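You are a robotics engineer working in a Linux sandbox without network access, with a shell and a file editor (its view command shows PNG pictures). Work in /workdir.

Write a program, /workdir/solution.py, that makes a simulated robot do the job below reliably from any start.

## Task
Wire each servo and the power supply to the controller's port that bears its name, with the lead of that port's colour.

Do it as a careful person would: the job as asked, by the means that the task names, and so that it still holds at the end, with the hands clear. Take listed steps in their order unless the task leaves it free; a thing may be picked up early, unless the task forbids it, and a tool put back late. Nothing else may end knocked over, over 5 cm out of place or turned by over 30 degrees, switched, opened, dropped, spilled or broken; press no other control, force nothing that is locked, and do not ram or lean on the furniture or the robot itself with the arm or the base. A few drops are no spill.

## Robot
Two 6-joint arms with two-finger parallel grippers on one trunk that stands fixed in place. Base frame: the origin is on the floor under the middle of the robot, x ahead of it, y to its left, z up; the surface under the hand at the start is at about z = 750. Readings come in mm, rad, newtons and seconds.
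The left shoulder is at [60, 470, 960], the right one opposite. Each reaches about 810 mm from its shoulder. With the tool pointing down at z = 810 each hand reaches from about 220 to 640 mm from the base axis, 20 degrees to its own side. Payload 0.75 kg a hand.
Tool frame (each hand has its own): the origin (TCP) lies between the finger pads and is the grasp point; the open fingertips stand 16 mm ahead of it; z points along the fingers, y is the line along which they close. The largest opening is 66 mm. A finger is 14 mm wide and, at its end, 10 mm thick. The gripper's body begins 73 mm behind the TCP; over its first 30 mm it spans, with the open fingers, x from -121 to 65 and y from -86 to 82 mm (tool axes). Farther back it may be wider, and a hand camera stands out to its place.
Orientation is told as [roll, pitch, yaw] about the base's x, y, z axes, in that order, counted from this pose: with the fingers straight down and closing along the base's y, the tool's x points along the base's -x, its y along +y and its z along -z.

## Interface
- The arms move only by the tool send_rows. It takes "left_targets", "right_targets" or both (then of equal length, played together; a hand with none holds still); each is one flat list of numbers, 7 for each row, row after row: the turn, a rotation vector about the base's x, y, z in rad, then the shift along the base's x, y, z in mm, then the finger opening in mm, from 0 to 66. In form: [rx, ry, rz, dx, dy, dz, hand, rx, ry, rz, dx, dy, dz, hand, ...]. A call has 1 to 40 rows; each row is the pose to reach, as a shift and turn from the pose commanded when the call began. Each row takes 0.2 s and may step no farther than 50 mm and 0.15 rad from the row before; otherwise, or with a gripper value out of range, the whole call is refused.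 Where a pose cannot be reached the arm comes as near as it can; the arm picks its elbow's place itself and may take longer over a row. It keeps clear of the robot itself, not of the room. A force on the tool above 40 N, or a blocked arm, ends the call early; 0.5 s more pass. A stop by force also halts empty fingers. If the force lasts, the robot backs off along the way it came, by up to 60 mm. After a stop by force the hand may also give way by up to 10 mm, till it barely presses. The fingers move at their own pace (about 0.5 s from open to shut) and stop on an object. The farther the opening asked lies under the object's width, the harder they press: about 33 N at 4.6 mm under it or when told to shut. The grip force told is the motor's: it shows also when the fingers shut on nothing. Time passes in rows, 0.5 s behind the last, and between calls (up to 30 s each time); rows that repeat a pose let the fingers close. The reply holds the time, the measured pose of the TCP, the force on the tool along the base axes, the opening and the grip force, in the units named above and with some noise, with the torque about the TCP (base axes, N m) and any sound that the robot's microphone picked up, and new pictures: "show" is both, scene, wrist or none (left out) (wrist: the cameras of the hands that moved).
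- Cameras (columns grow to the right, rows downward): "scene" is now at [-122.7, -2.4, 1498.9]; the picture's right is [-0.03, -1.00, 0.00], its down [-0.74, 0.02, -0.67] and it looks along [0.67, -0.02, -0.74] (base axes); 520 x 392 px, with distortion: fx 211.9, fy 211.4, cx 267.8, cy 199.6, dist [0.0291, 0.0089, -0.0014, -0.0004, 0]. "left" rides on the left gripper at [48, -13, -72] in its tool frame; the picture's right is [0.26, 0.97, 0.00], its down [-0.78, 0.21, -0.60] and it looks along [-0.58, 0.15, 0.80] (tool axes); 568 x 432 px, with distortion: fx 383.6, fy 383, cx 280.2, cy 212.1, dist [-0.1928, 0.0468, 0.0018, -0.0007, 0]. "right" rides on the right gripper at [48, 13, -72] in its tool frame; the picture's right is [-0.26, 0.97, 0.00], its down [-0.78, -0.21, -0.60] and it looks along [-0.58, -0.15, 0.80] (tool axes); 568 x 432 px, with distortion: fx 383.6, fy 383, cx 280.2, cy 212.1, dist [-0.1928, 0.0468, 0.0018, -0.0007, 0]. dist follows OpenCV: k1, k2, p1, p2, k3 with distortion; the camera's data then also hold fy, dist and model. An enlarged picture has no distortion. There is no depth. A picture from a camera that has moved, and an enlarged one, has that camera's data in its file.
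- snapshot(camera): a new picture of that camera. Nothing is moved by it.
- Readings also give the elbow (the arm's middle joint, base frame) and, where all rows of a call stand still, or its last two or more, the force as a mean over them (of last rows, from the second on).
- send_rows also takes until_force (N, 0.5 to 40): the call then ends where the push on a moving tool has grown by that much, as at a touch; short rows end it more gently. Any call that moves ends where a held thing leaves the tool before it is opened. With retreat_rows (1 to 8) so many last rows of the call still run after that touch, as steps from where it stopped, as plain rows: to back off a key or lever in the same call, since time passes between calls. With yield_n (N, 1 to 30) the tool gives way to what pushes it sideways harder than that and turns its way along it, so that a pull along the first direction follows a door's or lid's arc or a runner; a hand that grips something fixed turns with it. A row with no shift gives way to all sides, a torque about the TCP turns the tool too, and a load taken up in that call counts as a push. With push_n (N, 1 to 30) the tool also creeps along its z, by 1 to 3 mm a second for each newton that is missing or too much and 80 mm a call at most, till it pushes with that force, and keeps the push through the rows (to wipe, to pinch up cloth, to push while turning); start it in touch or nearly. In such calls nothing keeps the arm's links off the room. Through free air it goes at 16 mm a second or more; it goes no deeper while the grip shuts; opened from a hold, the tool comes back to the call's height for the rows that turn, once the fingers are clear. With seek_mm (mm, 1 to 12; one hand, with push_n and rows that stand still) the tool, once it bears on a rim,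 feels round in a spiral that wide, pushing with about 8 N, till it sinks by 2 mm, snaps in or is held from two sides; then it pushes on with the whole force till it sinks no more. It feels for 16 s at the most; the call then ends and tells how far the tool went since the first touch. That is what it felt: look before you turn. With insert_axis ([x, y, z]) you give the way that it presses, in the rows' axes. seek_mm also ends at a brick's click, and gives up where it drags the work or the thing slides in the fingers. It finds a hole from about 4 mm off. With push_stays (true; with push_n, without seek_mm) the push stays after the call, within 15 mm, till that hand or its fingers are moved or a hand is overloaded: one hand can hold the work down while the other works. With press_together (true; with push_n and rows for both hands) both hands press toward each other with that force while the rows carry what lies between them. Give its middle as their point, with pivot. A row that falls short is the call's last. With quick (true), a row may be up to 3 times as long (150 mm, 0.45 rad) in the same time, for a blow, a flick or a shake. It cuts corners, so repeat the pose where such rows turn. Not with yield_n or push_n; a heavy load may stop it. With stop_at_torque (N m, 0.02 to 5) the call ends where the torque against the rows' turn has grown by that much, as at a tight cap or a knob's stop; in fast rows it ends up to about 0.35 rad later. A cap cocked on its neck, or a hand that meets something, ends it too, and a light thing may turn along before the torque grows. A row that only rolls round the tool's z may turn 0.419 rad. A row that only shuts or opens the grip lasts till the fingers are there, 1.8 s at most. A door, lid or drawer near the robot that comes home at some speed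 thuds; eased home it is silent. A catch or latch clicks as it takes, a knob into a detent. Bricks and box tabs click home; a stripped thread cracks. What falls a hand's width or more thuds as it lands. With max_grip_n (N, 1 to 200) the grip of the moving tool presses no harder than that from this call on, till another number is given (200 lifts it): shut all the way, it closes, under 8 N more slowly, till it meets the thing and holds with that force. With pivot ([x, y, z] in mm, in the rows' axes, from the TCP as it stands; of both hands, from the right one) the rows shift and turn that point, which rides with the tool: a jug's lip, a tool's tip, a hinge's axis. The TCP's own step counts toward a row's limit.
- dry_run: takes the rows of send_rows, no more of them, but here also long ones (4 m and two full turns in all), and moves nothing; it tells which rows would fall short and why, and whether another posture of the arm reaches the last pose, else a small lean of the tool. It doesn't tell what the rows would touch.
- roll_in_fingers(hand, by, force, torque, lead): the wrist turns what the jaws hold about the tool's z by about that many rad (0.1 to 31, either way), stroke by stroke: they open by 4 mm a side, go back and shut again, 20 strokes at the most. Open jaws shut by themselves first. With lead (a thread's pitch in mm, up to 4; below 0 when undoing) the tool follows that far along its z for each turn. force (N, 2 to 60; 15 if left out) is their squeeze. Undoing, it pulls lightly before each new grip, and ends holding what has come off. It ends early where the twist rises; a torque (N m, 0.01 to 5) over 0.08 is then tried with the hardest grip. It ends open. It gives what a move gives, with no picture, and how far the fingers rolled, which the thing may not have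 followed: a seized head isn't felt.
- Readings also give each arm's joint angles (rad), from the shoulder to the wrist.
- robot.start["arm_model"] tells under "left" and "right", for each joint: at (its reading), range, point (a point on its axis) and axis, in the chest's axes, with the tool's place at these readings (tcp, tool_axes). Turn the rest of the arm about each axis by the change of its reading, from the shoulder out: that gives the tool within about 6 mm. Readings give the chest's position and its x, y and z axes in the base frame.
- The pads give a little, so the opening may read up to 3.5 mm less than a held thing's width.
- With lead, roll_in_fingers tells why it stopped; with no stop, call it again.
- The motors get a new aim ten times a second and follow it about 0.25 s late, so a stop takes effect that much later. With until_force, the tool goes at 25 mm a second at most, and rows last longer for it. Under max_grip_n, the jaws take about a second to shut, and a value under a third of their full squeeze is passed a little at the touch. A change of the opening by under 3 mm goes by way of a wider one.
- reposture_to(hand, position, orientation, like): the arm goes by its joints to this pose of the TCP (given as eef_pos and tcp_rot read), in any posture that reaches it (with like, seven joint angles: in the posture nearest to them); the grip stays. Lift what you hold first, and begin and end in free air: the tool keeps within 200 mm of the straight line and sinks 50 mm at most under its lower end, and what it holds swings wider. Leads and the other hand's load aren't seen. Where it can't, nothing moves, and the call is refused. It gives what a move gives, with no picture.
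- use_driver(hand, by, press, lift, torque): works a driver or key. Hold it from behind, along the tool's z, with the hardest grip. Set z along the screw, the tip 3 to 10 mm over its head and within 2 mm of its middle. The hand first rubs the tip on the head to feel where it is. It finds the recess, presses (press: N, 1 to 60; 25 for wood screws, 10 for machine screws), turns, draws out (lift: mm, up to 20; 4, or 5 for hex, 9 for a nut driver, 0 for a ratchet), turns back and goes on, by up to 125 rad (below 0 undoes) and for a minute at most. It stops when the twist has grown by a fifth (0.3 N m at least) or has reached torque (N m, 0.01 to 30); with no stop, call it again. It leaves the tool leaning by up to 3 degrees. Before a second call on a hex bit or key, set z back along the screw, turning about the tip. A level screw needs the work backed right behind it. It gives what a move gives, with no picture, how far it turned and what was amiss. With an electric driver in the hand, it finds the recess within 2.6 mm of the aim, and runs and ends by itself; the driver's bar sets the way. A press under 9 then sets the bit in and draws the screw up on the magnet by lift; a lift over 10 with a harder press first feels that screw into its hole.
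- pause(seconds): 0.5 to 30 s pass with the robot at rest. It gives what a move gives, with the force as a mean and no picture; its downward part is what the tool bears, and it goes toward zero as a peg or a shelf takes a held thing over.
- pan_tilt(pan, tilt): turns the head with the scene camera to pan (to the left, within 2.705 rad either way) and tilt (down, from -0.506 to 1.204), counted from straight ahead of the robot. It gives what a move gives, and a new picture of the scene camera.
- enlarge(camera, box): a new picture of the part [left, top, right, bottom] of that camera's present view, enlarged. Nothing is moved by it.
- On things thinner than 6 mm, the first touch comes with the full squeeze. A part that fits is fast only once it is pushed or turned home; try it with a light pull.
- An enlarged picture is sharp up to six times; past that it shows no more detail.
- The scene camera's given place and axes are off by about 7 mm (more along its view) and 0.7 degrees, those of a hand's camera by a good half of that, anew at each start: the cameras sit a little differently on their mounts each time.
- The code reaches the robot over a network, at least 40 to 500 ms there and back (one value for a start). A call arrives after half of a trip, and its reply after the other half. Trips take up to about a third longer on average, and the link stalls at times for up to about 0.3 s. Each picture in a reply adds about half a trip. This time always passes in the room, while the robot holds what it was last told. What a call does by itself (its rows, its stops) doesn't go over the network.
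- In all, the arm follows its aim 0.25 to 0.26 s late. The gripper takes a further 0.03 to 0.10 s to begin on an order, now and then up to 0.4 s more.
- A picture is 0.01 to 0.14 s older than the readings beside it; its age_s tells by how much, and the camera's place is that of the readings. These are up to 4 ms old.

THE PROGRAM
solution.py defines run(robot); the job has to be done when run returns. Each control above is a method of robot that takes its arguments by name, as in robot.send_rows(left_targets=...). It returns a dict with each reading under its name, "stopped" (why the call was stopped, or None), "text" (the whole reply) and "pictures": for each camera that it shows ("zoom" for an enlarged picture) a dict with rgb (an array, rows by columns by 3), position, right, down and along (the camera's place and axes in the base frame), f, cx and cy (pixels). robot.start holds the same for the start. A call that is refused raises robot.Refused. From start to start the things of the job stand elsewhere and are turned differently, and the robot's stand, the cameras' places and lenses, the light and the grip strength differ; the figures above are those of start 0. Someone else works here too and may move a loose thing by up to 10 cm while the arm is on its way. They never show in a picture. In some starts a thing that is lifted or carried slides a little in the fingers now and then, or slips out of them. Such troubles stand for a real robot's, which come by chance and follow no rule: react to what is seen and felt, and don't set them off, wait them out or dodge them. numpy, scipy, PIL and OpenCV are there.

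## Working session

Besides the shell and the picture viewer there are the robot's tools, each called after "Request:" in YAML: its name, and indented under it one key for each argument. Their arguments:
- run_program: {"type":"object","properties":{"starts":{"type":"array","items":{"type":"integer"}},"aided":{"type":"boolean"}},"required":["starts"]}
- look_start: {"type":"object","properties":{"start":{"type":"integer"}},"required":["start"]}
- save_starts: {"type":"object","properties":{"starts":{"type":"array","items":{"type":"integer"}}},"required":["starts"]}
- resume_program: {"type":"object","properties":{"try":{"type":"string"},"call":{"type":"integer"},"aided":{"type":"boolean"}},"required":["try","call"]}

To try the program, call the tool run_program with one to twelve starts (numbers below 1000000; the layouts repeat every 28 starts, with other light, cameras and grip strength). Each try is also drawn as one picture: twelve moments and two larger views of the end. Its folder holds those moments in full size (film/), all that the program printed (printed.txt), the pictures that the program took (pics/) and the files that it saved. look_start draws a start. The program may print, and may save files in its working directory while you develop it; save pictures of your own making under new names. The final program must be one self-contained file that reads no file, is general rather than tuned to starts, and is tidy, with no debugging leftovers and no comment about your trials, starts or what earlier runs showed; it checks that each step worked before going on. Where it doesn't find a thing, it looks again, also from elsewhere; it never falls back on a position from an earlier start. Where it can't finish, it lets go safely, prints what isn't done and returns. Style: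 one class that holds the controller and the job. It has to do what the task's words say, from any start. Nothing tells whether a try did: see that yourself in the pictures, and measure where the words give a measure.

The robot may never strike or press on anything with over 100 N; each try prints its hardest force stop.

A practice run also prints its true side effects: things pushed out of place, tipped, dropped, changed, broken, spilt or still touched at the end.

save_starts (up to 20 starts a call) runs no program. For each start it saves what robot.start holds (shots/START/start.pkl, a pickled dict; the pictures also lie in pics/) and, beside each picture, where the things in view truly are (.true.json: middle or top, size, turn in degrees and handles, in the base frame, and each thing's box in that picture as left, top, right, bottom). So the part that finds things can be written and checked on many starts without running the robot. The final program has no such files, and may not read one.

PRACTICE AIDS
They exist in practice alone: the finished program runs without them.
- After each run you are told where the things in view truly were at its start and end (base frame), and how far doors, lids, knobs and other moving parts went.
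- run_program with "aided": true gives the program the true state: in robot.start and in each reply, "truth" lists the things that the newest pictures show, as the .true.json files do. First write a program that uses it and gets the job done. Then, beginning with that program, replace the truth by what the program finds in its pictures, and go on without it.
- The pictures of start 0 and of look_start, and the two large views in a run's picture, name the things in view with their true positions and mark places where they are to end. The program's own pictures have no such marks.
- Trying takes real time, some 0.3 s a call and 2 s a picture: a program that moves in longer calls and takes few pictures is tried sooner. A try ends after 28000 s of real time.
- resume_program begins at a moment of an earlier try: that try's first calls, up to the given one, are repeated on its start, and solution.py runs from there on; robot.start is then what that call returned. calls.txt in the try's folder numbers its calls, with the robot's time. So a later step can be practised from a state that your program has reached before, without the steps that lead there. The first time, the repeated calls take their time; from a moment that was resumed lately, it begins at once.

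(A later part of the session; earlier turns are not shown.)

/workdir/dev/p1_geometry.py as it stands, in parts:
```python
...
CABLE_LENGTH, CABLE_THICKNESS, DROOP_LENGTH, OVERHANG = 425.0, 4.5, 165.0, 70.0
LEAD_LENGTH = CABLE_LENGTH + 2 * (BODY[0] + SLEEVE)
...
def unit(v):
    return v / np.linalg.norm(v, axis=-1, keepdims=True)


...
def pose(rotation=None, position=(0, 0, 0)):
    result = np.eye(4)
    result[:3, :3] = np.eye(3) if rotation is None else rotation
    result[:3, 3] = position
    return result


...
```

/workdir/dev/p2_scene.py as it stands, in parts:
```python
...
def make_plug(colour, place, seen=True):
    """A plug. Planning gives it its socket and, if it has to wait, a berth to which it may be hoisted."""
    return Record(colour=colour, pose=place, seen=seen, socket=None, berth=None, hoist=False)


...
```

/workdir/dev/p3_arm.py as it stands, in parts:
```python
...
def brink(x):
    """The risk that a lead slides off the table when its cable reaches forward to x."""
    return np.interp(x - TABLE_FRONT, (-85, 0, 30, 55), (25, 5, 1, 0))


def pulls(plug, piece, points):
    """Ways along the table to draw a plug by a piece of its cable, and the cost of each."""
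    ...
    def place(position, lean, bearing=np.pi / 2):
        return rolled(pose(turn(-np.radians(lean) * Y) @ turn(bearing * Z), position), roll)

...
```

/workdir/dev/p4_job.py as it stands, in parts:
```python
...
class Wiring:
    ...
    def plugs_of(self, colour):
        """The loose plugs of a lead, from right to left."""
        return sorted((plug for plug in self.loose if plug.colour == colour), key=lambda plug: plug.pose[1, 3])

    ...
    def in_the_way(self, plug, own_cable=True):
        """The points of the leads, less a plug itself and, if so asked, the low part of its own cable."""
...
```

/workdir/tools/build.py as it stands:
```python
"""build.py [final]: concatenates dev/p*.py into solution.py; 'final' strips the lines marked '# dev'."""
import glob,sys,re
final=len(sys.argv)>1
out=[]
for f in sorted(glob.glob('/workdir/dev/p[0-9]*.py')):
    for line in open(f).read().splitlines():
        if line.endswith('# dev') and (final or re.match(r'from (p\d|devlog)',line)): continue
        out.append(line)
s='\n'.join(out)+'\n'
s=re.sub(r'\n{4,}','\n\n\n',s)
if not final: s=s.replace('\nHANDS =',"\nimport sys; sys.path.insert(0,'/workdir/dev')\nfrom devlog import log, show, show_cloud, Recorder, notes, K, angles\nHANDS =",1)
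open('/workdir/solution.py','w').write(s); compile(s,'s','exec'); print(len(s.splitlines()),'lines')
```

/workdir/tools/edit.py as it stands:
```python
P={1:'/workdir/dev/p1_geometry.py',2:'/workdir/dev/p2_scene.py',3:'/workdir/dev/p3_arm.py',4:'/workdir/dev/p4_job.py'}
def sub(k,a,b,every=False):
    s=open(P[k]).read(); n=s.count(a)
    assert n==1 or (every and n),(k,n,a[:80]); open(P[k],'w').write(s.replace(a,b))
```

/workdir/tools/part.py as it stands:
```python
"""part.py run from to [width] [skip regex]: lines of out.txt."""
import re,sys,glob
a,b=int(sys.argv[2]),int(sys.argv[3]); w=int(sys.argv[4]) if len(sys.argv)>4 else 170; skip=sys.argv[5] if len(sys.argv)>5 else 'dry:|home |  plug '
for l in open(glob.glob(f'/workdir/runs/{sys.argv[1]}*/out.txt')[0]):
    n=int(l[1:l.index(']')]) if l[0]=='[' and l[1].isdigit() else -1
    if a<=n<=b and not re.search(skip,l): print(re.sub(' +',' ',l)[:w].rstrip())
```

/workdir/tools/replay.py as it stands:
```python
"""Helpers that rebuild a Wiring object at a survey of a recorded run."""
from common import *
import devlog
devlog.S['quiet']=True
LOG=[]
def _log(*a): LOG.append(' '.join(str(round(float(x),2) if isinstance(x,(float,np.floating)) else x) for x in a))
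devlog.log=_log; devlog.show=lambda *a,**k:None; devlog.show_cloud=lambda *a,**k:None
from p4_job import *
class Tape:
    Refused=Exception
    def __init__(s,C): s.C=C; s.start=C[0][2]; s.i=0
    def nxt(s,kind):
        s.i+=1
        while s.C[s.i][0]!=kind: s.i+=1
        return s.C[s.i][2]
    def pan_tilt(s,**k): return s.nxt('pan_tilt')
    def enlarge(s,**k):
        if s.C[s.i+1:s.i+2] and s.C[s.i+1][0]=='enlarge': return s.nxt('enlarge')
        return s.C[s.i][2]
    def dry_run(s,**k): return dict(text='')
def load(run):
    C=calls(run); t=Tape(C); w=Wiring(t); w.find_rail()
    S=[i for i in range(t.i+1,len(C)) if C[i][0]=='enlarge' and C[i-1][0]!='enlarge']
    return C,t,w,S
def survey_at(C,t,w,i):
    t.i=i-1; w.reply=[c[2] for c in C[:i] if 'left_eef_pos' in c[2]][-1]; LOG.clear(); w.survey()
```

Request:
run_program:
  starts: [7345,7337,7316,7320]

```text
start 7345: the program ran to its end; ended at 318 s after 180 calls; force stops 0; side effects: none; picture: runs/031_start7345/film.png
truly, at the start (base frame, mm): green lead middle [460.0, 75.0, 753.0]; green plug middle [423.0, 307.0, 756.0], turned 9.0 degrees; green plug middle [492.0, -156.0, 756.0], turned -180.0 degrees; red lead middle [482.0, 168.0, 753.0]; red plug middle [492.0, 403.0, 756.0], turned -3.0 degrees; red plug middle [466.0, -66.0, 757.0], turned 169.0 degrees; yellow lead middle [406.0, 254.0, 753.0]; yellow plug middle [408.0, 488.0, 756.0], turned -1.0 degrees; yellow plug middle [408.0, 19.0, 756.0], turned -180.0 degrees; blue lead middle [381.0, 26.0, 753.0]; blue plug middle [359.0, 259.0, 756.0], turned 5.0 degrees; blue plug middle [403.0, -208.0, 756.0], turned -175.0 degrees
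truly, at the end (base frame, mm): green lead middle [446.0, 693.0, 753.0]; green plug middle [440.0, 926.0, 759.0], turned 5.0 degrees; green plug middle [465.0, 460.0, 756.0], turned -176.0 degrees; red lead middle [472.0, 724.0, 754.0]; red plug middle [479.0, 957.0, 759.0], turned 2.0 degrees; red plug middle [477.0, 490.0, 756.0], turned 179.0 degrees; yellow lead middle [412.0, 255.0, 753.0]; yellow plug middle [409.0, 488.0, 756.0], turned 4.0 degrees; yellow plug middle [408.0, 20.0, 756.0], turned -179.0 degrees; blue lead middle [354.0, 739.0, 753.0]; blue plug middle [386.0, 970.0, 757.0], turned -2.0 degrees; blue plug middle [339.0, 506.0, 756.0], turned -178.0 degrees
truly, parts that move: top drawer cabinet drawer slides from 0 (shut) to 455 (open) mm: 0 at the start, 0 to 0 on the way, 0 at the end; black turntable turns from 0 (shut) to 360 (open) degrees: -0 at the start, -0 to -0 on the way, -0 at the end
Not done: the blue lead at its port, the yellow lead at its port, the red lead at its port, the green lead at its port, the blue lead at its device, the green lead at its device, the yellow lead at its device, the red lead at its device
steps 3 failed 0 short: [None, None, None, None, None, None, None, None]

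start 7337: the program ran to its end; ended at 373 s after 202 calls; force stops 0; side effects: none; picture: runs/031_start7337/film.png
truly, at the start (base frame, mm): green lead middle [431.0, 21.0, 754.0]; green plug middle [426.0, 251.0, 756.0], turned 14.0 degrees; green plug middle [430.0, -210.0, 756.0], turned -174.0 degrees; red lead middle [474.0, 151.0, 753.0]; red plug middle [474.0, 386.0, 756.0], turned 0.0 degrees; red plug middle [475.0, -83.0, 756.0], turned -180.0 degrees; yellow lead middle [404.0, 134.0, 753.0]; yellow plug middle [399.0, 368.0, 756.0], turned 1.0 degrees; yellow plug middle [407.0, -100.0, 756.0], turned -179.0 degrees; blue lead middle [433.0, 24.0, 753.0]; blue plug middle [351.0, 241.0, 756.0], turned 21.0 degrees; blue plug middle [485.0, -203.0, 756.0], turned -166.0 degrees; flat brush middle [720.0, 165.0, 754.0], turned -2.0 degrees; liner brush middle [715.0, 100.0, 753.0], turned 3.0 degrees
truly, at the end (base frame, mm): green lead middle [432.0, 654.0, 754.0]; green plug middle [444.0, 885.0, 759.0], turned 5.0 degrees; green plug middle [441.0, 420.0, 756.0], turned -175.0 degrees; red lead middle [482.0, 577.0, 754.0]; red plug middle [485.0, 809.0, 760.0], turned 1.0 degrees; red plug middle [489.0, 342.0, 756.0], turned -178.0 degrees; yellow lead middle [413.0, 136.0, 753.0]; yellow plug middle [430.0, 368.0, 756.0], turned 3.0 degrees; yellow plug middle [407.0, -97.0, 756.0], turned -175.0 degrees; blue lead middle [421.0, 684.0, 754.0]; blue plug middle [407.0, 917.0, 758.0], turned 3.0 degrees; blue plug middle [454.0, 452.0, 756.0], turned -173.0 degrees
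truly, parts that move: top drawer cabinet drawer slides from 0 (shut) to 455 (open) mm: 0 at the start, 0 to 0 on the way, 0 at the end; black turntable turns from 0 (shut) to 360 (open) degrees: -0 at the start, -0 to -0 on the way, -0 at the end
Not done: the blue lead at its port, the yellow lead at its port, the red lead at its port, the green lead at its port, the yellow lead at its device, the blue lead at its device, the green lead at its device, the red lead at its device
steps 3 failed 0 short: [None, None, None, None, None, None, None, None]

start 7316: the program ran to its end; ended at 281 s after 165 calls; force stops 0; side effects: none; picture: runs/031_start7316/film.png
truly, at the start (base frame, mm): green lead middle [449.0, -91.0, 753.0]; green plug middle [450.0, 144.0, 756.0], turned 1.0 degrees; green plug middle [455.0, -324.0, 756.0], turned -171.0 degrees; red lead middle [470.0, -5.0, 753.0]; red plug middle [477.0, 230.0, 756.0], turned -2.0 degrees; red plug middle [466.0, -240.0, 756.0], turned 180.0 degrees; yellow lead middle [371.0, 67.0, 754.0]; yellow plug middle [371.0, 301.0, 756.0], turned 0.0 degrees; yellow plug middle [385.0, -167.0, 756.0], turned -177.0 degrees; blue lead middle [388.0, -7.0, 757.0]; blue plug middle [502.0, 189.0, 762.0], turned -51.0 degrees; blue plug middle [355.0, -233.0, 756.0], turned -173.0 degrees
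truly, at the end (base frame, mm): green lead middle [447.0, -89.0, 753.0]; green plug middle [448.0, 145.0, 756.0], turned -4.0 degrees; green plug middle [454.0, -323.0, 756.0], turned -174.0 degrees; red lead middle [468.0, -3.0, 753.0]; red plug middle [480.0, 231.0, 756.0], turned -9.0 degrees; red plug middle [465.0, -238.0, 756.0], turned 180.0 degrees; yellow lead middle [422.0, 560.0, 753.0]; yellow plug middle [428.0, 795.0, 757.0], turned 1.0 degrees; yellow plug middle [422.0, 326.0, 756.0], turned 180.0 degrees; blue lead middle [294.0, -94.0, 740.0]; blue plug middle [413.0, 75.0, 756.0], turned -47.0 degrees; blue plug middle [355.0, -257.0, 757.0], turned -119.0 degrees
truly, parts that move: top drawer cabinet drawer slides from 0 (shut) to 455 (open) mm: 0 at the start, 0 to 0 on the way, 0 at the end; black turntable turns from 0 (shut) to 360 (open) degrees: -0 at the start, -0 to -0 on the way, -0 at the end
the hand did not get where it was sent; looking again
Not done: the blue lead at its port, the yellow lead at its port, the red lead at its port, the green lead at its port, the blue lead at its device, the green lead at its device, the yellow lead at its device, the red lead at its device
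steps 3 failed 1 short: [None, None, None, None, None, None, None, None]

start 7320: the program ran to its end; ended at 320 s after 171 calls; force stops 0; side effects: none; picture: runs/031_start7320/film.png
truly, at the start (base frame, mm): green lead middle [443.0, -170.0, 753.0]; green plug middle [447.0, 65.0, 756.0], turned 1.0 degrees; green plug middle [438.0, -404.0, 756.0], turned 179.0 degrees; red lead middle [482.0, 9.0, 753.0]; red plug middle [477.0, 244.0, 756.0], turned 1.0 degrees; red plug middle [487.0, -226.0, 756.0], turned -179.0 degrees; yellow lead middle [438.0, -61.0, 754.0]; yellow plug middle [422.0, 171.0, 756.0], turned -7.0 degrees; yellow plug middle [472.0, -291.0, 756.0], turned -180.0 degrees; blue lead middle [356.0, -125.0, 753.0]; blue plug middle [356.0, 109.0, 756.0], turned 0.0 degrees; blue plug middle [357.0, -360.0, 756.0], turned -180.0 degrees
truly, at the end (base frame, mm): green lead middle [443.0, -169.0, 753.0]; green plug middle [446.0, 65.0, 756.0], turned 1.0 degrees; green plug middle [438.0, -404.0, 756.0], turned 179.0 degrees; red lead middle [468.0, 580.0, 753.0]; red plug middle [465.0, 814.0, 757.0], turned 1.0 degrees; red plug middle [478.0, 345.0, 756.0], turned -178.0 degrees; yellow lead middle [427.0, 503.0, 753.0]; yellow plug middle [425.0, 737.0, 757.0], turned 2.0 degrees; yellow plug middle [442.0, 270.0, 756.0], turned -177.0 degrees; blue lead middle [381.0, 550.0, 753.0]; blue plug middle [388.0, 784.0, 757.0], turned 3.0 degrees; blue plug middle [387.0, 316.0, 756.0], turned -177.0 degrees
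truly, parts that move: top drawer cabinet drawer slides from 0 (shut) to 455 (open) mm: 0 at the start, 0 to 0 on the way, 0 at the end; black turntable turns from 0 (shut) to 360 (open) degrees: -0 at the start, -0 to -0 on the way, -0 at the end
Not done: the blue lead at its port, the yellow lead at its port, the red lead at its port, the green lead at its port, the green lead at its device, the blue lead at its device, the yellow lead at its device, the red lead at its device
steps 3 failed 0 short: [None, None, None, None, None, None, None, None]
```

```bash
cd /workdir/runs; grep -hE "over the edge|TROUBLE|NOTE" 031*/out.txt | cut -c1-100 | paste - - -; cd ../tools; python3 sum.py 031_start7316 | cut -c1-250; python3 part.py 031_start7316 95 165 170 'option' | head -60; cd ../runs; python3 - <<'E'
import cv2,glob,numpy as np
a=sorted(glob.glob('031_start7316/dbg/*edge*')+glob.glob('031_start7316/dbg/*survey*'),key=lambda f:int(f.split('/')[-1].split('_')[0]))
ims=[cv2.resize(cv2.imread(f),None,fx=.55,fy=.55,interpolation=cv2.INTER_AREA) for f in a]
if len(ims)%2: ims.append(ims[0]*0)
cv2.imwrite('../view/m.png',np.vstack([np.hstack(ims[i:i+2]) for i in range(0,len(ims),2)]))
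E
```

```text
[80]   over the edge 0	[108] TROUBLE the hand did not get where it was sent	[83]   over the edge 0
[120]   over the edge 0	[158]   over the edge 0	[86]   over the edge 421
[86] TROUBLE hangs over	[92]   over the edge 0	[138]   over the edge 1095
[138] TROUBLE hangs over	[144]   over the edge 0	[183]   over the edge 531
[183] TROUBLE hangs over	[184]    NOTE: heard: thud [5.9, -3.4, 3.2]	[189]   over the edge 0
[82]   over the edge 0	[118]   over the edge 613	[118] TROUBLE hangs over
[124]   over the edge 0	[162]   over the edge 581	[162] TROUBLE hangs over
[168]   over the edge 0		
== 031_start7316  the blue lead at its port, the yellow lead at its port, the red lead at its port, the green lead at its port, the blue lead at its device, the green lead at its device, the yellow lead at its device, the red lead at its device steps
[53] move L y-152,342>-21 (22,0,0,1) 3.1 lay[-95. 830. 8.5] [ 0. 0. 90.]
[95] move L b-26,241>165 (33,0,-15,0) 4.5 [108]!! the hand did not get where it was sent
[122] move L b-25,243>165 (22,-16,0,1) 6.3 => drag L (0,0,0,'pinch') 6.1[ -81.7 -125.8    0. ] w=2.2
[95] STEP move_plug left blue [-25.8 240.6 6.5] -> 164.8 (33, 0, -15, 0, False) 4.52 t 155.6
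[96] go left [-58.2 216.6 145. ] miss [-1.8 -1.3 -0.3 1.7 -6.2 -3.3] F [-4.5, 4.7, -0.3]
[97] go left [-58.2 216.6 65.5] miss [ 0. 0.4 -0.3 -0.7 1.7 -3.3] F [0.1, -0.5, 2.2]
[99] see blue [-28.3 239.6 8. ] [ 0. 8.8 47.1] 88 0.94
[102] go left [-56. 225.1 72.1] miss [ 0.1 -0.3 -0. 0.5 0.6 1. ] F [4.4, -4.2, -3.0]
[102] DO move_plug left blue [-28.3 239.6 8. ] -> 164.8 (33, 0, -15, 0, False) 3.83
[104] run_up left [-40.1 233.3 33. ] gain 1 miss [0.1 0.1 0.1 0.8 0.7 0.2] F [-3.6, 1.6, 2.6]
[106] see blue [-28.4 239.2 8.6] [-0.1 8.7 47.1] 85 0.89
[108] go left [-34.7 235.7 20. ] miss [ 0. 0.8 1.1 0.5 8. -9.1] F [-14.1, 4.6, 24.9]
[108] TROUBLE the hand did not get where it was sent
[119] plug red [ -58. -198.8 6.4] [ -0.9 0.3 -89.7] 3.2 0.99
[119] plug yellow [-101.2 365.8 6.3] [ -0.1 -0.6 -91. ] 3.03 0.9
[119] plug blue [-169.4 -193.4 6.4] [ 0.1 0.7 -84.7] 3.03 0.97
[119] plug red [-41.7 272.2 6.4] [ 0.5 0.1 82.6] 2.99 0.98
[119] plug yellow [-94.4 835.2 6.3] [ 0.2 0.7 90.7] 2.94 1.0
[119] plug green [ -69.1 -285.3 6.7] [ -0. 0.5 -80.6] 2.85 0.98
[119] plug green [-72.6 184.4 6.5] [ 0. 0.6 90.8] 2.59 0.87
[119] plug blue [-25.4 243. 6.5] [-0.1 0.3 56.9] 2.55 0.76
[119] crossings {('blue', 'red'): 1, ('blue', 'green'): 1}
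[122] STEP move_plug left blue [-25.4 243. 6.5] -> 164.8 (22, -16, 0, 1, False) 6.28 t 202.4
[123] go left [-55.8 231. 145. ] miss [-1.2 -1.5 -0.1 1.6 -5.2 0.4] F [-4.8, 4.3, -0.6]
[124] go left [-55.8 231. 72.6] miss [ 0.1 0.3 -0.1 -2.4 0.7 -3.7] F [1.0, -1.3, 2.3]
[126] see blue [-30.8 241. 9.4] [13. 8.2 52.1] 103 0.97
[131] go left [-91.8 144.9 145. ] miss [ 0.7 0.8 -1.1 -0.3 2.5 -11.3] F [-6.1, 5.6, -1.6]
[132] go left [-91.8 144.9 73.6] miss [ 0.1 0.2 0.2 0.5 -0.1 -1.9] F [-2.5, 2.9, 1.8]
[134] see blue [-30.8 240.7 10.6] [13.6 8.7 52. ] 76 1.0
[139] go left [-88.6 163.6 145. ] miss [ 0.5 0. 0. -1. 2.3 -4.3] F [7.7, -7.5, -1.0]
[141] go left [-88.6 163.6 82.6] miss [-0.1 -0. 0. 0.6 -1.7 2.4] F [-4.7, 5.1, 0.3]
[141] DO drag_cable left blue [-88.6 163.6 14.8] -> 164.8 (0, 0, 0, 'pinch') 6.09 [ -81.7 -125.8 0. ]
[143] run_up left [-88.6 163.6 38.6] gain 1 miss [-0. 0.3 0.1 0.6 -0.8 0. ] F [0.5, -0.4, 2.2]
[146] go left [-88.6 163.6 24.6] miss [-0.2 0. -0.1 0.7 1.4 0.9] F [-6.8, 3.9, 4.6]
[147] pinched 2.2
[151] go left [-88.6 163.6 34.6] miss [-0.3 -0.4 0.3 -0.5 -0.9 0.6] F [3.7, -4.2, -2.7]
[153] go left [-170.2 37.7 33.6] miss [-0. 0.3 -0.1 -0.9 0.1 -1.5] F [-4.0, 6.3, 1.1]
[155] go left [-170.2 37.7 27.6] miss [-0.1 -0.3 0.1 2. 0.6 1.8] F [-1.4, 2.0, 2.2]
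[165] plug red [ -58. -198.8 6.4] [ -0.8 0.1 -90. ] 3.2 0.99
[165] plug red [-42.5 271.7 6.3] [ 0.3 0.3 81.1] 3.2 0.99
[165] plug yellow [-101.2 365.8 6.4] [ -0.1 -0.5 -91. ] 3.07 0.89
[165] plug green [-75. 186.2 6.4] [ 0. 0.6 85.1] 3.03 0.99
[165] plug blue [-167.7 -217.3 6.4] [ -1. -1.1 -29.5] 3.03 0.99
[165] plug green [ -69.1 -283.9 6.4] [ -0.1 0.3 -83.5] 2.99 0.99
[165] plug blue [-109.7 115.8 6.6] [-0.4 0.2 42.7] 2.99 1.0
[165] plug yellow [-94.4 835.1 6.3] [ 0.2 0.7 90.7] 2.94 1.0
[165] crossings {}
```

View /workdir/view/m.png

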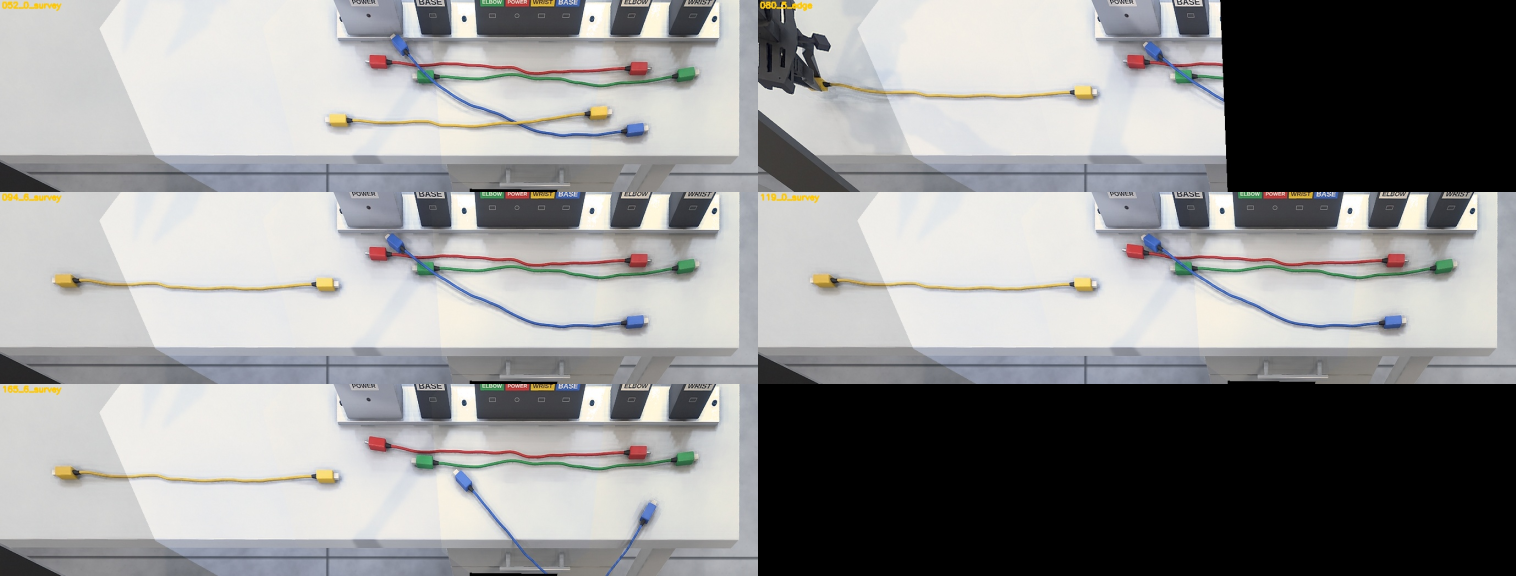

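```bash
cd /workdir/tools; python3 - <<'E'
from edit import sub
sub(4,"""    def tension(self, held, lie, spots):""","""    def bowing(self, plug, place, spots, length):
        \"\"\"The risk that a loose lead bows out over the table's edge when a point of it, so far along it from the
        plug's mate, is taken from a place to each of the spots.\"\"\"
        ends = [other.pose[:3, 3] for other in self.plugs_of(plug.colour)]
        if len(ends) < 2:
            return 0
        chord = max(ends, key=lambda end: np.linalg.norm(end - plug.pose[:3, 3])) - place[:3, 3]
        mate = place[:3, 3] + unit(chord) * min(length, np.linalg.norm(chord))
        slack = np.maximum(0, length - np.linalg.norm(spots - mate, axis=1))
        return brink((spots[:, 0] + mate[0]) / 2 - 0.6 * np.sqrt(length * slack) + 40)

    def tension(self, held, lie, spots):""")
sub(4,"""        points = self.in_the_way(make_plug(held.colour, held.origin), own_cable=False)
""","""        taken = make_plug(held.colour, held.origin)
        points = self.in_the_way(taken, own_cable=False)
""")
sub(4,"""        costs = exposed + np.linalg.norm(spots - plug[:3, 3], axis=1) / 200
""","""        costs = exposed + np.linalg.norm(spots - plug[:3, 3], axis=1) / 200
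        costs += self.bowing(taken, plug, spots, LEAD_LENGTH - 20)
""")
sub(4,"""            ways, costs = pulls(plug.pose, piece, points)
""","""            ways, costs = pulls(plug.pose, piece, points)
            costs += self.bowing(plug, piece, piece[:3, 3] + ways, CABLE_LENGTH - 10 * k)
""")
E
cat t27.py; cat /tmp/a2.txt | head -5
```

```text
"""Offline: whole plans incl. parking and routes for each rail position with ideal leads."""
from replay import *
import sys
def mk(y,c,port,pale=False): return Record(y=y,colour=c,port=port,round=c=='red',pale=pale,taken=False,short=None)
def curve(a,b,L=425):
    ends=[carry(p,(-25,0,0))[:2] for p in (a,b)]; t=np.linspace(0,1,220)[:,None]
    for reach in range(5,340,3):
        c=ends[0],ends[0]-reach*a[:2,0],ends[1]-reach*b[:2,0],ends[1]
        P=sum(w*t**k*(1-t)**(3-k)*c[k] for k,w in enumerate((1,3,3,1)))
        if np.linalg.norm(np.diff(P,axis=0),axis=1).sum()>L-8: break
    z=np.full(len(P),2.25)
    for e,p in zip(ends,(a,b)):
        if p[2,3]>20:
            s=np.minimum(1,np.linalg.norm(P-e,axis=1)/165); z=np.maximum(z,46*(1-s*s*(3-2*s)))
    P=np.c_[P,z]; return np.vstack([P+(1,1,0),P-(1,1,0)])
st=pickle.load(open('/workdir/shots/0/start.pkl','rb'))
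class R:
    start=st; Refused=Exception
    def dry_run(s,**k): return dict(text='')
def flat(x,y,h): return pose(turn(np.radians(h)*Z),(x,y,6.5))
def worst(w,hand,start,tool,height):
    out={}
    w.tool=lambda h: start; w.follow=lambda h,p: out.update(s=max(w.strain(h,t) for t in p)); w.go=lambda *a: None
    w.carry_over(hand,tool,height); return out['s']
RAILS=[(423,-40),(423,10),(423,60),(423,110),(473,-40),(473,10),(473,60),(473,110),(523,-90),(523,-40),(523,10),(523,60),(523,110)]
first=sys.argv[1]
for fx,fy in RAILS[int(sys.argv[2])::int(sys.argv[3])]:
    w=Wiring(R()); w.rail=pose(None,(fx,fy,750)); t0=time.time()
    w.sockets=[mk(63,'green',1),mk(21,'red',1),mk(-21,'yellow',1),mk(-63,'blue',1),mk(275.6,'red',0,True),mk(165.6,'blue',0),mk(-175.2,'green',0),mk(-279.6,'yellow',0)]
    E={c:[flat(x,y,-90),flat(x,y+470,90)] for c,x,y in (('yellow',-130,-130),('green',-90,-270),('blue',-170,-280),('red',-45,-150))}
    out=[]
    for n in range(18):
        w.leads={c:curve(*E[c]) for c in E}; w.loose=[make_plug(c,p) for c in E for p in E[c] if p[2,3]<20]
        if n==0:
            w.crossings={("yellow","green"):1} if first=="g" else {}; w.make_plan(); w.crossings={}
        s=w.next_step()
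        if not s: break
        w.tried.append(s); c=s.plug.colour; k=0 if E[c][0] is s.plug.pose else 1
        tag=f"{c[0]}{k}{s.hand[0].upper()}{s.grip.par[0]},{s.grip.par[1]},{s.grip.par[2]}:{s.cost:.1f}"
        if s.action==w.drag_cable: out.append(tag+'DRAG'); break
        held=w.arms[s.hand].held=Record(colour=c,pose=inverse(s.grip.settled),socket=s.plug.socket,berth=s.plug.berth,origin=s.plug.pose,hoist=s.plug.hoist)
        start=drawn_back(tool_for(s.place,s.grip),30)
        if s.action==w.connect:
            e=worst(w,s.hand,start,shifted(socket_pose(s.plug.socket)@s.grip.settled,-52*X),78)
            s.plug.socket.taken=True; s.plug.socket.short=0; E[c][k]=socket_pose(s.plug.socket)
            if k==0: E[c][1]=flat(E[c][1][0,3],s.plug.socket.y+400,90)
        else:
            r=w.resting_place(s.hand,start@held.pose)
            e=worst(w,s.hand,start,tool_for(r.place,r.grip),78 if held.berth is None else 24)
            hd=np.degrees(heading(r.place)); E[c][k]=flat(*r.place[:2,3],hd+0.3*(np.degrees(heading(s.plug.pose))-hd))
            if k==0: E[c][1]=flat(E[c][1][0,3],r.place[1,3]+450,90)
            elif held.berth is not None: E[c][0]=flat(r.place[0,3],r.place[1,3]-470,-90); held.berth[1,3]=r.place[1,3]
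            tag+=f">({r.place[0,3]:.0f},{r.place[1,3]:.0f},{hd:.0f}°)"
        w.arms[s.hand].held=None
        out.append(tag+(f'!{e:.1f}' if e>.9 else ''))
    print(fx,fy,*out,'%.0fs'%(time.time()-t0),flush=True)
423 -40 g1L0,0,0:3.5>(-95,830,90°) b1L0,0,0:3.5>(-145,860,90°) r1L11,-8,0:3.7>(-55,905,90°) y0R13,0,0:1.0 y1R18,0,0:0.0 g0L33,0,0:4.4>(-125,5,-105°) g0R13,0,15:0.9 g1L18,0,0:0.1 b0L33,0,0:4.6>(-85,-115,-75°) b0R18,0,0:0.2 b1L18,0,0:0.1 r0L28,0,0:0.3 r1L18,0,0:1.3 9s
423 60 g1L0,0,0:3.5>(-95,830,90°) b1L11,8,0:3.7>(-145,860,90°) r1L11,-8,0:4.1>(-55,905,90°) y0R18,0,15:0.7 y1L18,0,0:0.3 g0L33,0,0:4.4>(-95,-175,-90°) g0R18,0,0:0.2 g1L18,0,0:0.0 b0L23,0,0:0.3 b1L18,0,0:0.3 r0L18,0,0:0.0 r1L13,0,0:2.0 7s
473 -40 b1L11,0,0:3.3>(-145,860,90°) g1L0,0,0:3.5>(-95,830,90°) r1L11,-8,0:3.7>(-55,905,90°) y0R18,0,0:0.6 y1R23,0,0:0.2 g0L33,0,0:4.4>(-75,35,-30°) g0R18,8,15:1.1 g1L23,0,0:0.2 b0L33,0,0:4.4>(-75,-100,-45°)!1.0 b0R18,0,0:0.0 b1L18,0,0:0.0 r0L33,0,0:0.8 r1L18,0,0:1.2 7s
473 60 b1L11,0,0:3.2>(-145,860,90°) g1L0,0,0:3.5>(-95,830,90°) r1L11,-8,0:4.2>(-55,905,90°) y0R13,0,0:0.5 y1L18,0,0:0.0 g0L33,0,0:4.4>(-105,-145,-90°) g0R18,0,0:0.4 g1L18,0,0:0.0 b0L33,0,0:0.5 b1L18,0,0:0.1 r0L18,0,0:0.0 r1L13,0,0:1.6 7s
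523 -90 b1L11,0,0:3.2>(-145,860,90°) g1L0,0,0:3.5>(-95,830,90°) r1L11,-8,0:3.7>(-55,905,90°) y0R13,0,0:0.4 y1R18,0,0:0.1 g0L33,0,0:4.4>(-135,5,-90°) g0R13,0,15:0.7 g1R33,-16,0:2.6 b0L33,0,0:4.4>(-135,-10,-75°) b0R18,0,0:0.2 b1L23,0,0:0.1 r0L33,0,0:4.4>(-75,95,-15°) r0R28,16,0:1.9 r1L18,0,0:0.0 11s
```

```bash
cd /workdir/tools; (python3 t27.py y 0 2 > /tmp/a3.txt &  python3 t27.py g 1 2 > /tmp/b3.txt; wait); cat /tmp/a3.txt /tmp/b3.txt | sed 's/,0,0:/:/g' | cut -c1-330; cd ..; python3 tools/build.py
```

```text
423 -40 g1L0:3.5>(-95,830,90°) b1L0:3.5>(-135,860,90°) r1L11,-8,0:3.7>(-55,905,90°) y0R13:1.0 y1R18:0.0 g0L33:4.4>(-125,5,-105°) g0R13,0,15:0.9 g1L18:0.1 b0L33:4.5>(-85,-115,-75°) b0R18:0.2 b1L18:0.0 r0L28:0.3 r1L18:1.3 6s
423 60 g1L0:3.5>(-95,830,90°) b1L11,8,0:3.7>(-135,860,90°) r1L11,-8,0:4.1>(-55,905,90°) y0R18,0,15:0.7 y1L18:0.3 g0L33:4.4>(-95,-175,-90°) g0R18:0.2 g1L18:0.0 b0L23:0.3 b1L18:0.3 r0L18:0.0 r1L13:2.0 5s
473 -40 b1L11:3.3>(-135,860,90°) g1L0:3.5>(-95,830,90°) r1L11,-8,0:3.7>(-55,905,90°) y0R18:0.6 y1R23:0.2 g0L33:4.4>(-75,35,-30°) g0R18,8,15:1.1 g1L23:0.2 b0L33:4.4>(-75,-100,-45°)!1.0 b0R18:0.0 b1L18:0.0 r0L33:0.8 r1L18:1.2 6s
473 60 b1L11:3.2>(-135,860,90°) g1L0:3.5>(-95,830,90°) r1L11,-8,0:4.2>(-55,905,90°) y0R13:0.5 y1L18:0.0 g0L33:4.4>(-105,-145,-90°) g0R18:0.4 g1L18:0.0 b0L33:0.5 b1L18:0.1 r0L18:0.0 r1L13:1.6 5s
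523 -90 b1L11:3.2>(-135,860,90°) g1L0:3.5>(-95,830,90°) r1L11,-8,0:3.7>(-55,905,90°) y0R13:0.4 y1R18:0.1 g0L33:4.4>(-135,5,-90°) g0R13,0,15:0.7 g1R33,-16,0:2.6 b0L33:4.4>(-135,-10,-75°) b0R18:0.2 b1L23:0.1 r0L33:4.4>(-75,95,-15°) r0R28,16,0:1.9 r1L18:0.0 6s
523 10 b1L22:3.1>(-135,860,90°) g1L0:3.5>(-95,830,90°) r1L11,-8,0:4.1>(-55,905,90°) y0R18:0.2 y1R33,0,-15:2.0 g0L33:4.4>(-85,-130,-60°)!1.0 g0R18:0.2 g1L23:0.1 b0L33:4.3>(-75,-115,-45°) b0R28,0,15:0.7 b1L18:0.0 r0L33:0.5 r1L18:1.2 5s
523 110 b1L22:3.1>(-135,860,90°) g1L22,0,-15:3.5>(-95,830,90°) r1L22,-16,0:5.6>(-55,860,90°)!1.0 y0R13,8,15:2.0 y1L18:0.0 g0L33:4.4>(-95,-190,-45°) g0R23,0,15:0.6 g1L18:0.0 b0L28:0.3 b1L18:0.1 r0L18:0.0 r1L13:0.5 4s
423 10 y1L11:3.3>(-95,830,90°) b1L0:3.6>(-135,860,90°) r1L11,-8,0:3.8>(-55,905,90°) g0R18:0.0 g1L18,0,-15:0.4 y0L33:4.4>(-115,-70,-105°) y0R13,0,15:1.0 y1L18:0.7 b0L28:1.2 b1L18:0.0 r0L18:0.0 r1L13:1.7 5s
423 110 y1L22:3.2>(-95,830,90°) b1L11,8,0:3.7>(-135,860,90°) r1L11,-8,0:5.2>(-55,905,90°)!1.0 g0R18:0.1 g1L18,0,-15:0.4 y0L33:4.4>(-125,-250,-90°) y0R18:0.3 y1L18:0.2 b0L23:0.1 b1L18:0.7 r0L18:0.0 r1L13:2.2 5s
473 10 y1L11:3.2>(-95,830,90°) b1L11:3.2>(-135,860,90°) r1L11,-8,0:3.7>(-55,905,90°) g0R18:0.0 g1L18,0,-15:0.4 y0L33:4.4>(-105,-100,-90°) y0R13:0.4 y1L18:1.2 b0L33:4.0>(-75,-115,-45°) b0R18:0.0 b1L18:0.0 r0L23:0.1 r1L18:1.4 5s
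473 110 y1L22:3.1>(-95,830,90°) b1L22:3.2>(-135,860,90°) r1L0:5.2DRAG 3s
523 -40 y1L22:3.1>(-95,830,90°) b1L11:3.2>(-135,860,90°) r1L11,-8,0:3.7>(-55,905,90°) g0R18:0.0 g1L33,0,-15:1.0 y0L33:4.4>(-115,-55,-75°) y0R13:0.7 y1R28,-8,-15:1.5 b0L33:4.4>(-115,-100,-60°)!1.0 b0R18:0.0 b1L18:0.0 r0L33:1.9 r1L18:1.0 5s
523 60 y1L22:3.1>(-95,830,90°) b1L22:3.1>(-135,860,90°) r1L22,-16,0:4.7>(-55,905,90°) g0R18:0.0 g1L18,0,-15:0.4 y0L33:4.4>(-75,-115,-30°) y0R18,8,0:0.7 y1L18:1.0 b0L33:1.2 b1L18:0.0 r0L18:0.0 r1L13:1.4 4s
1688 lines
```

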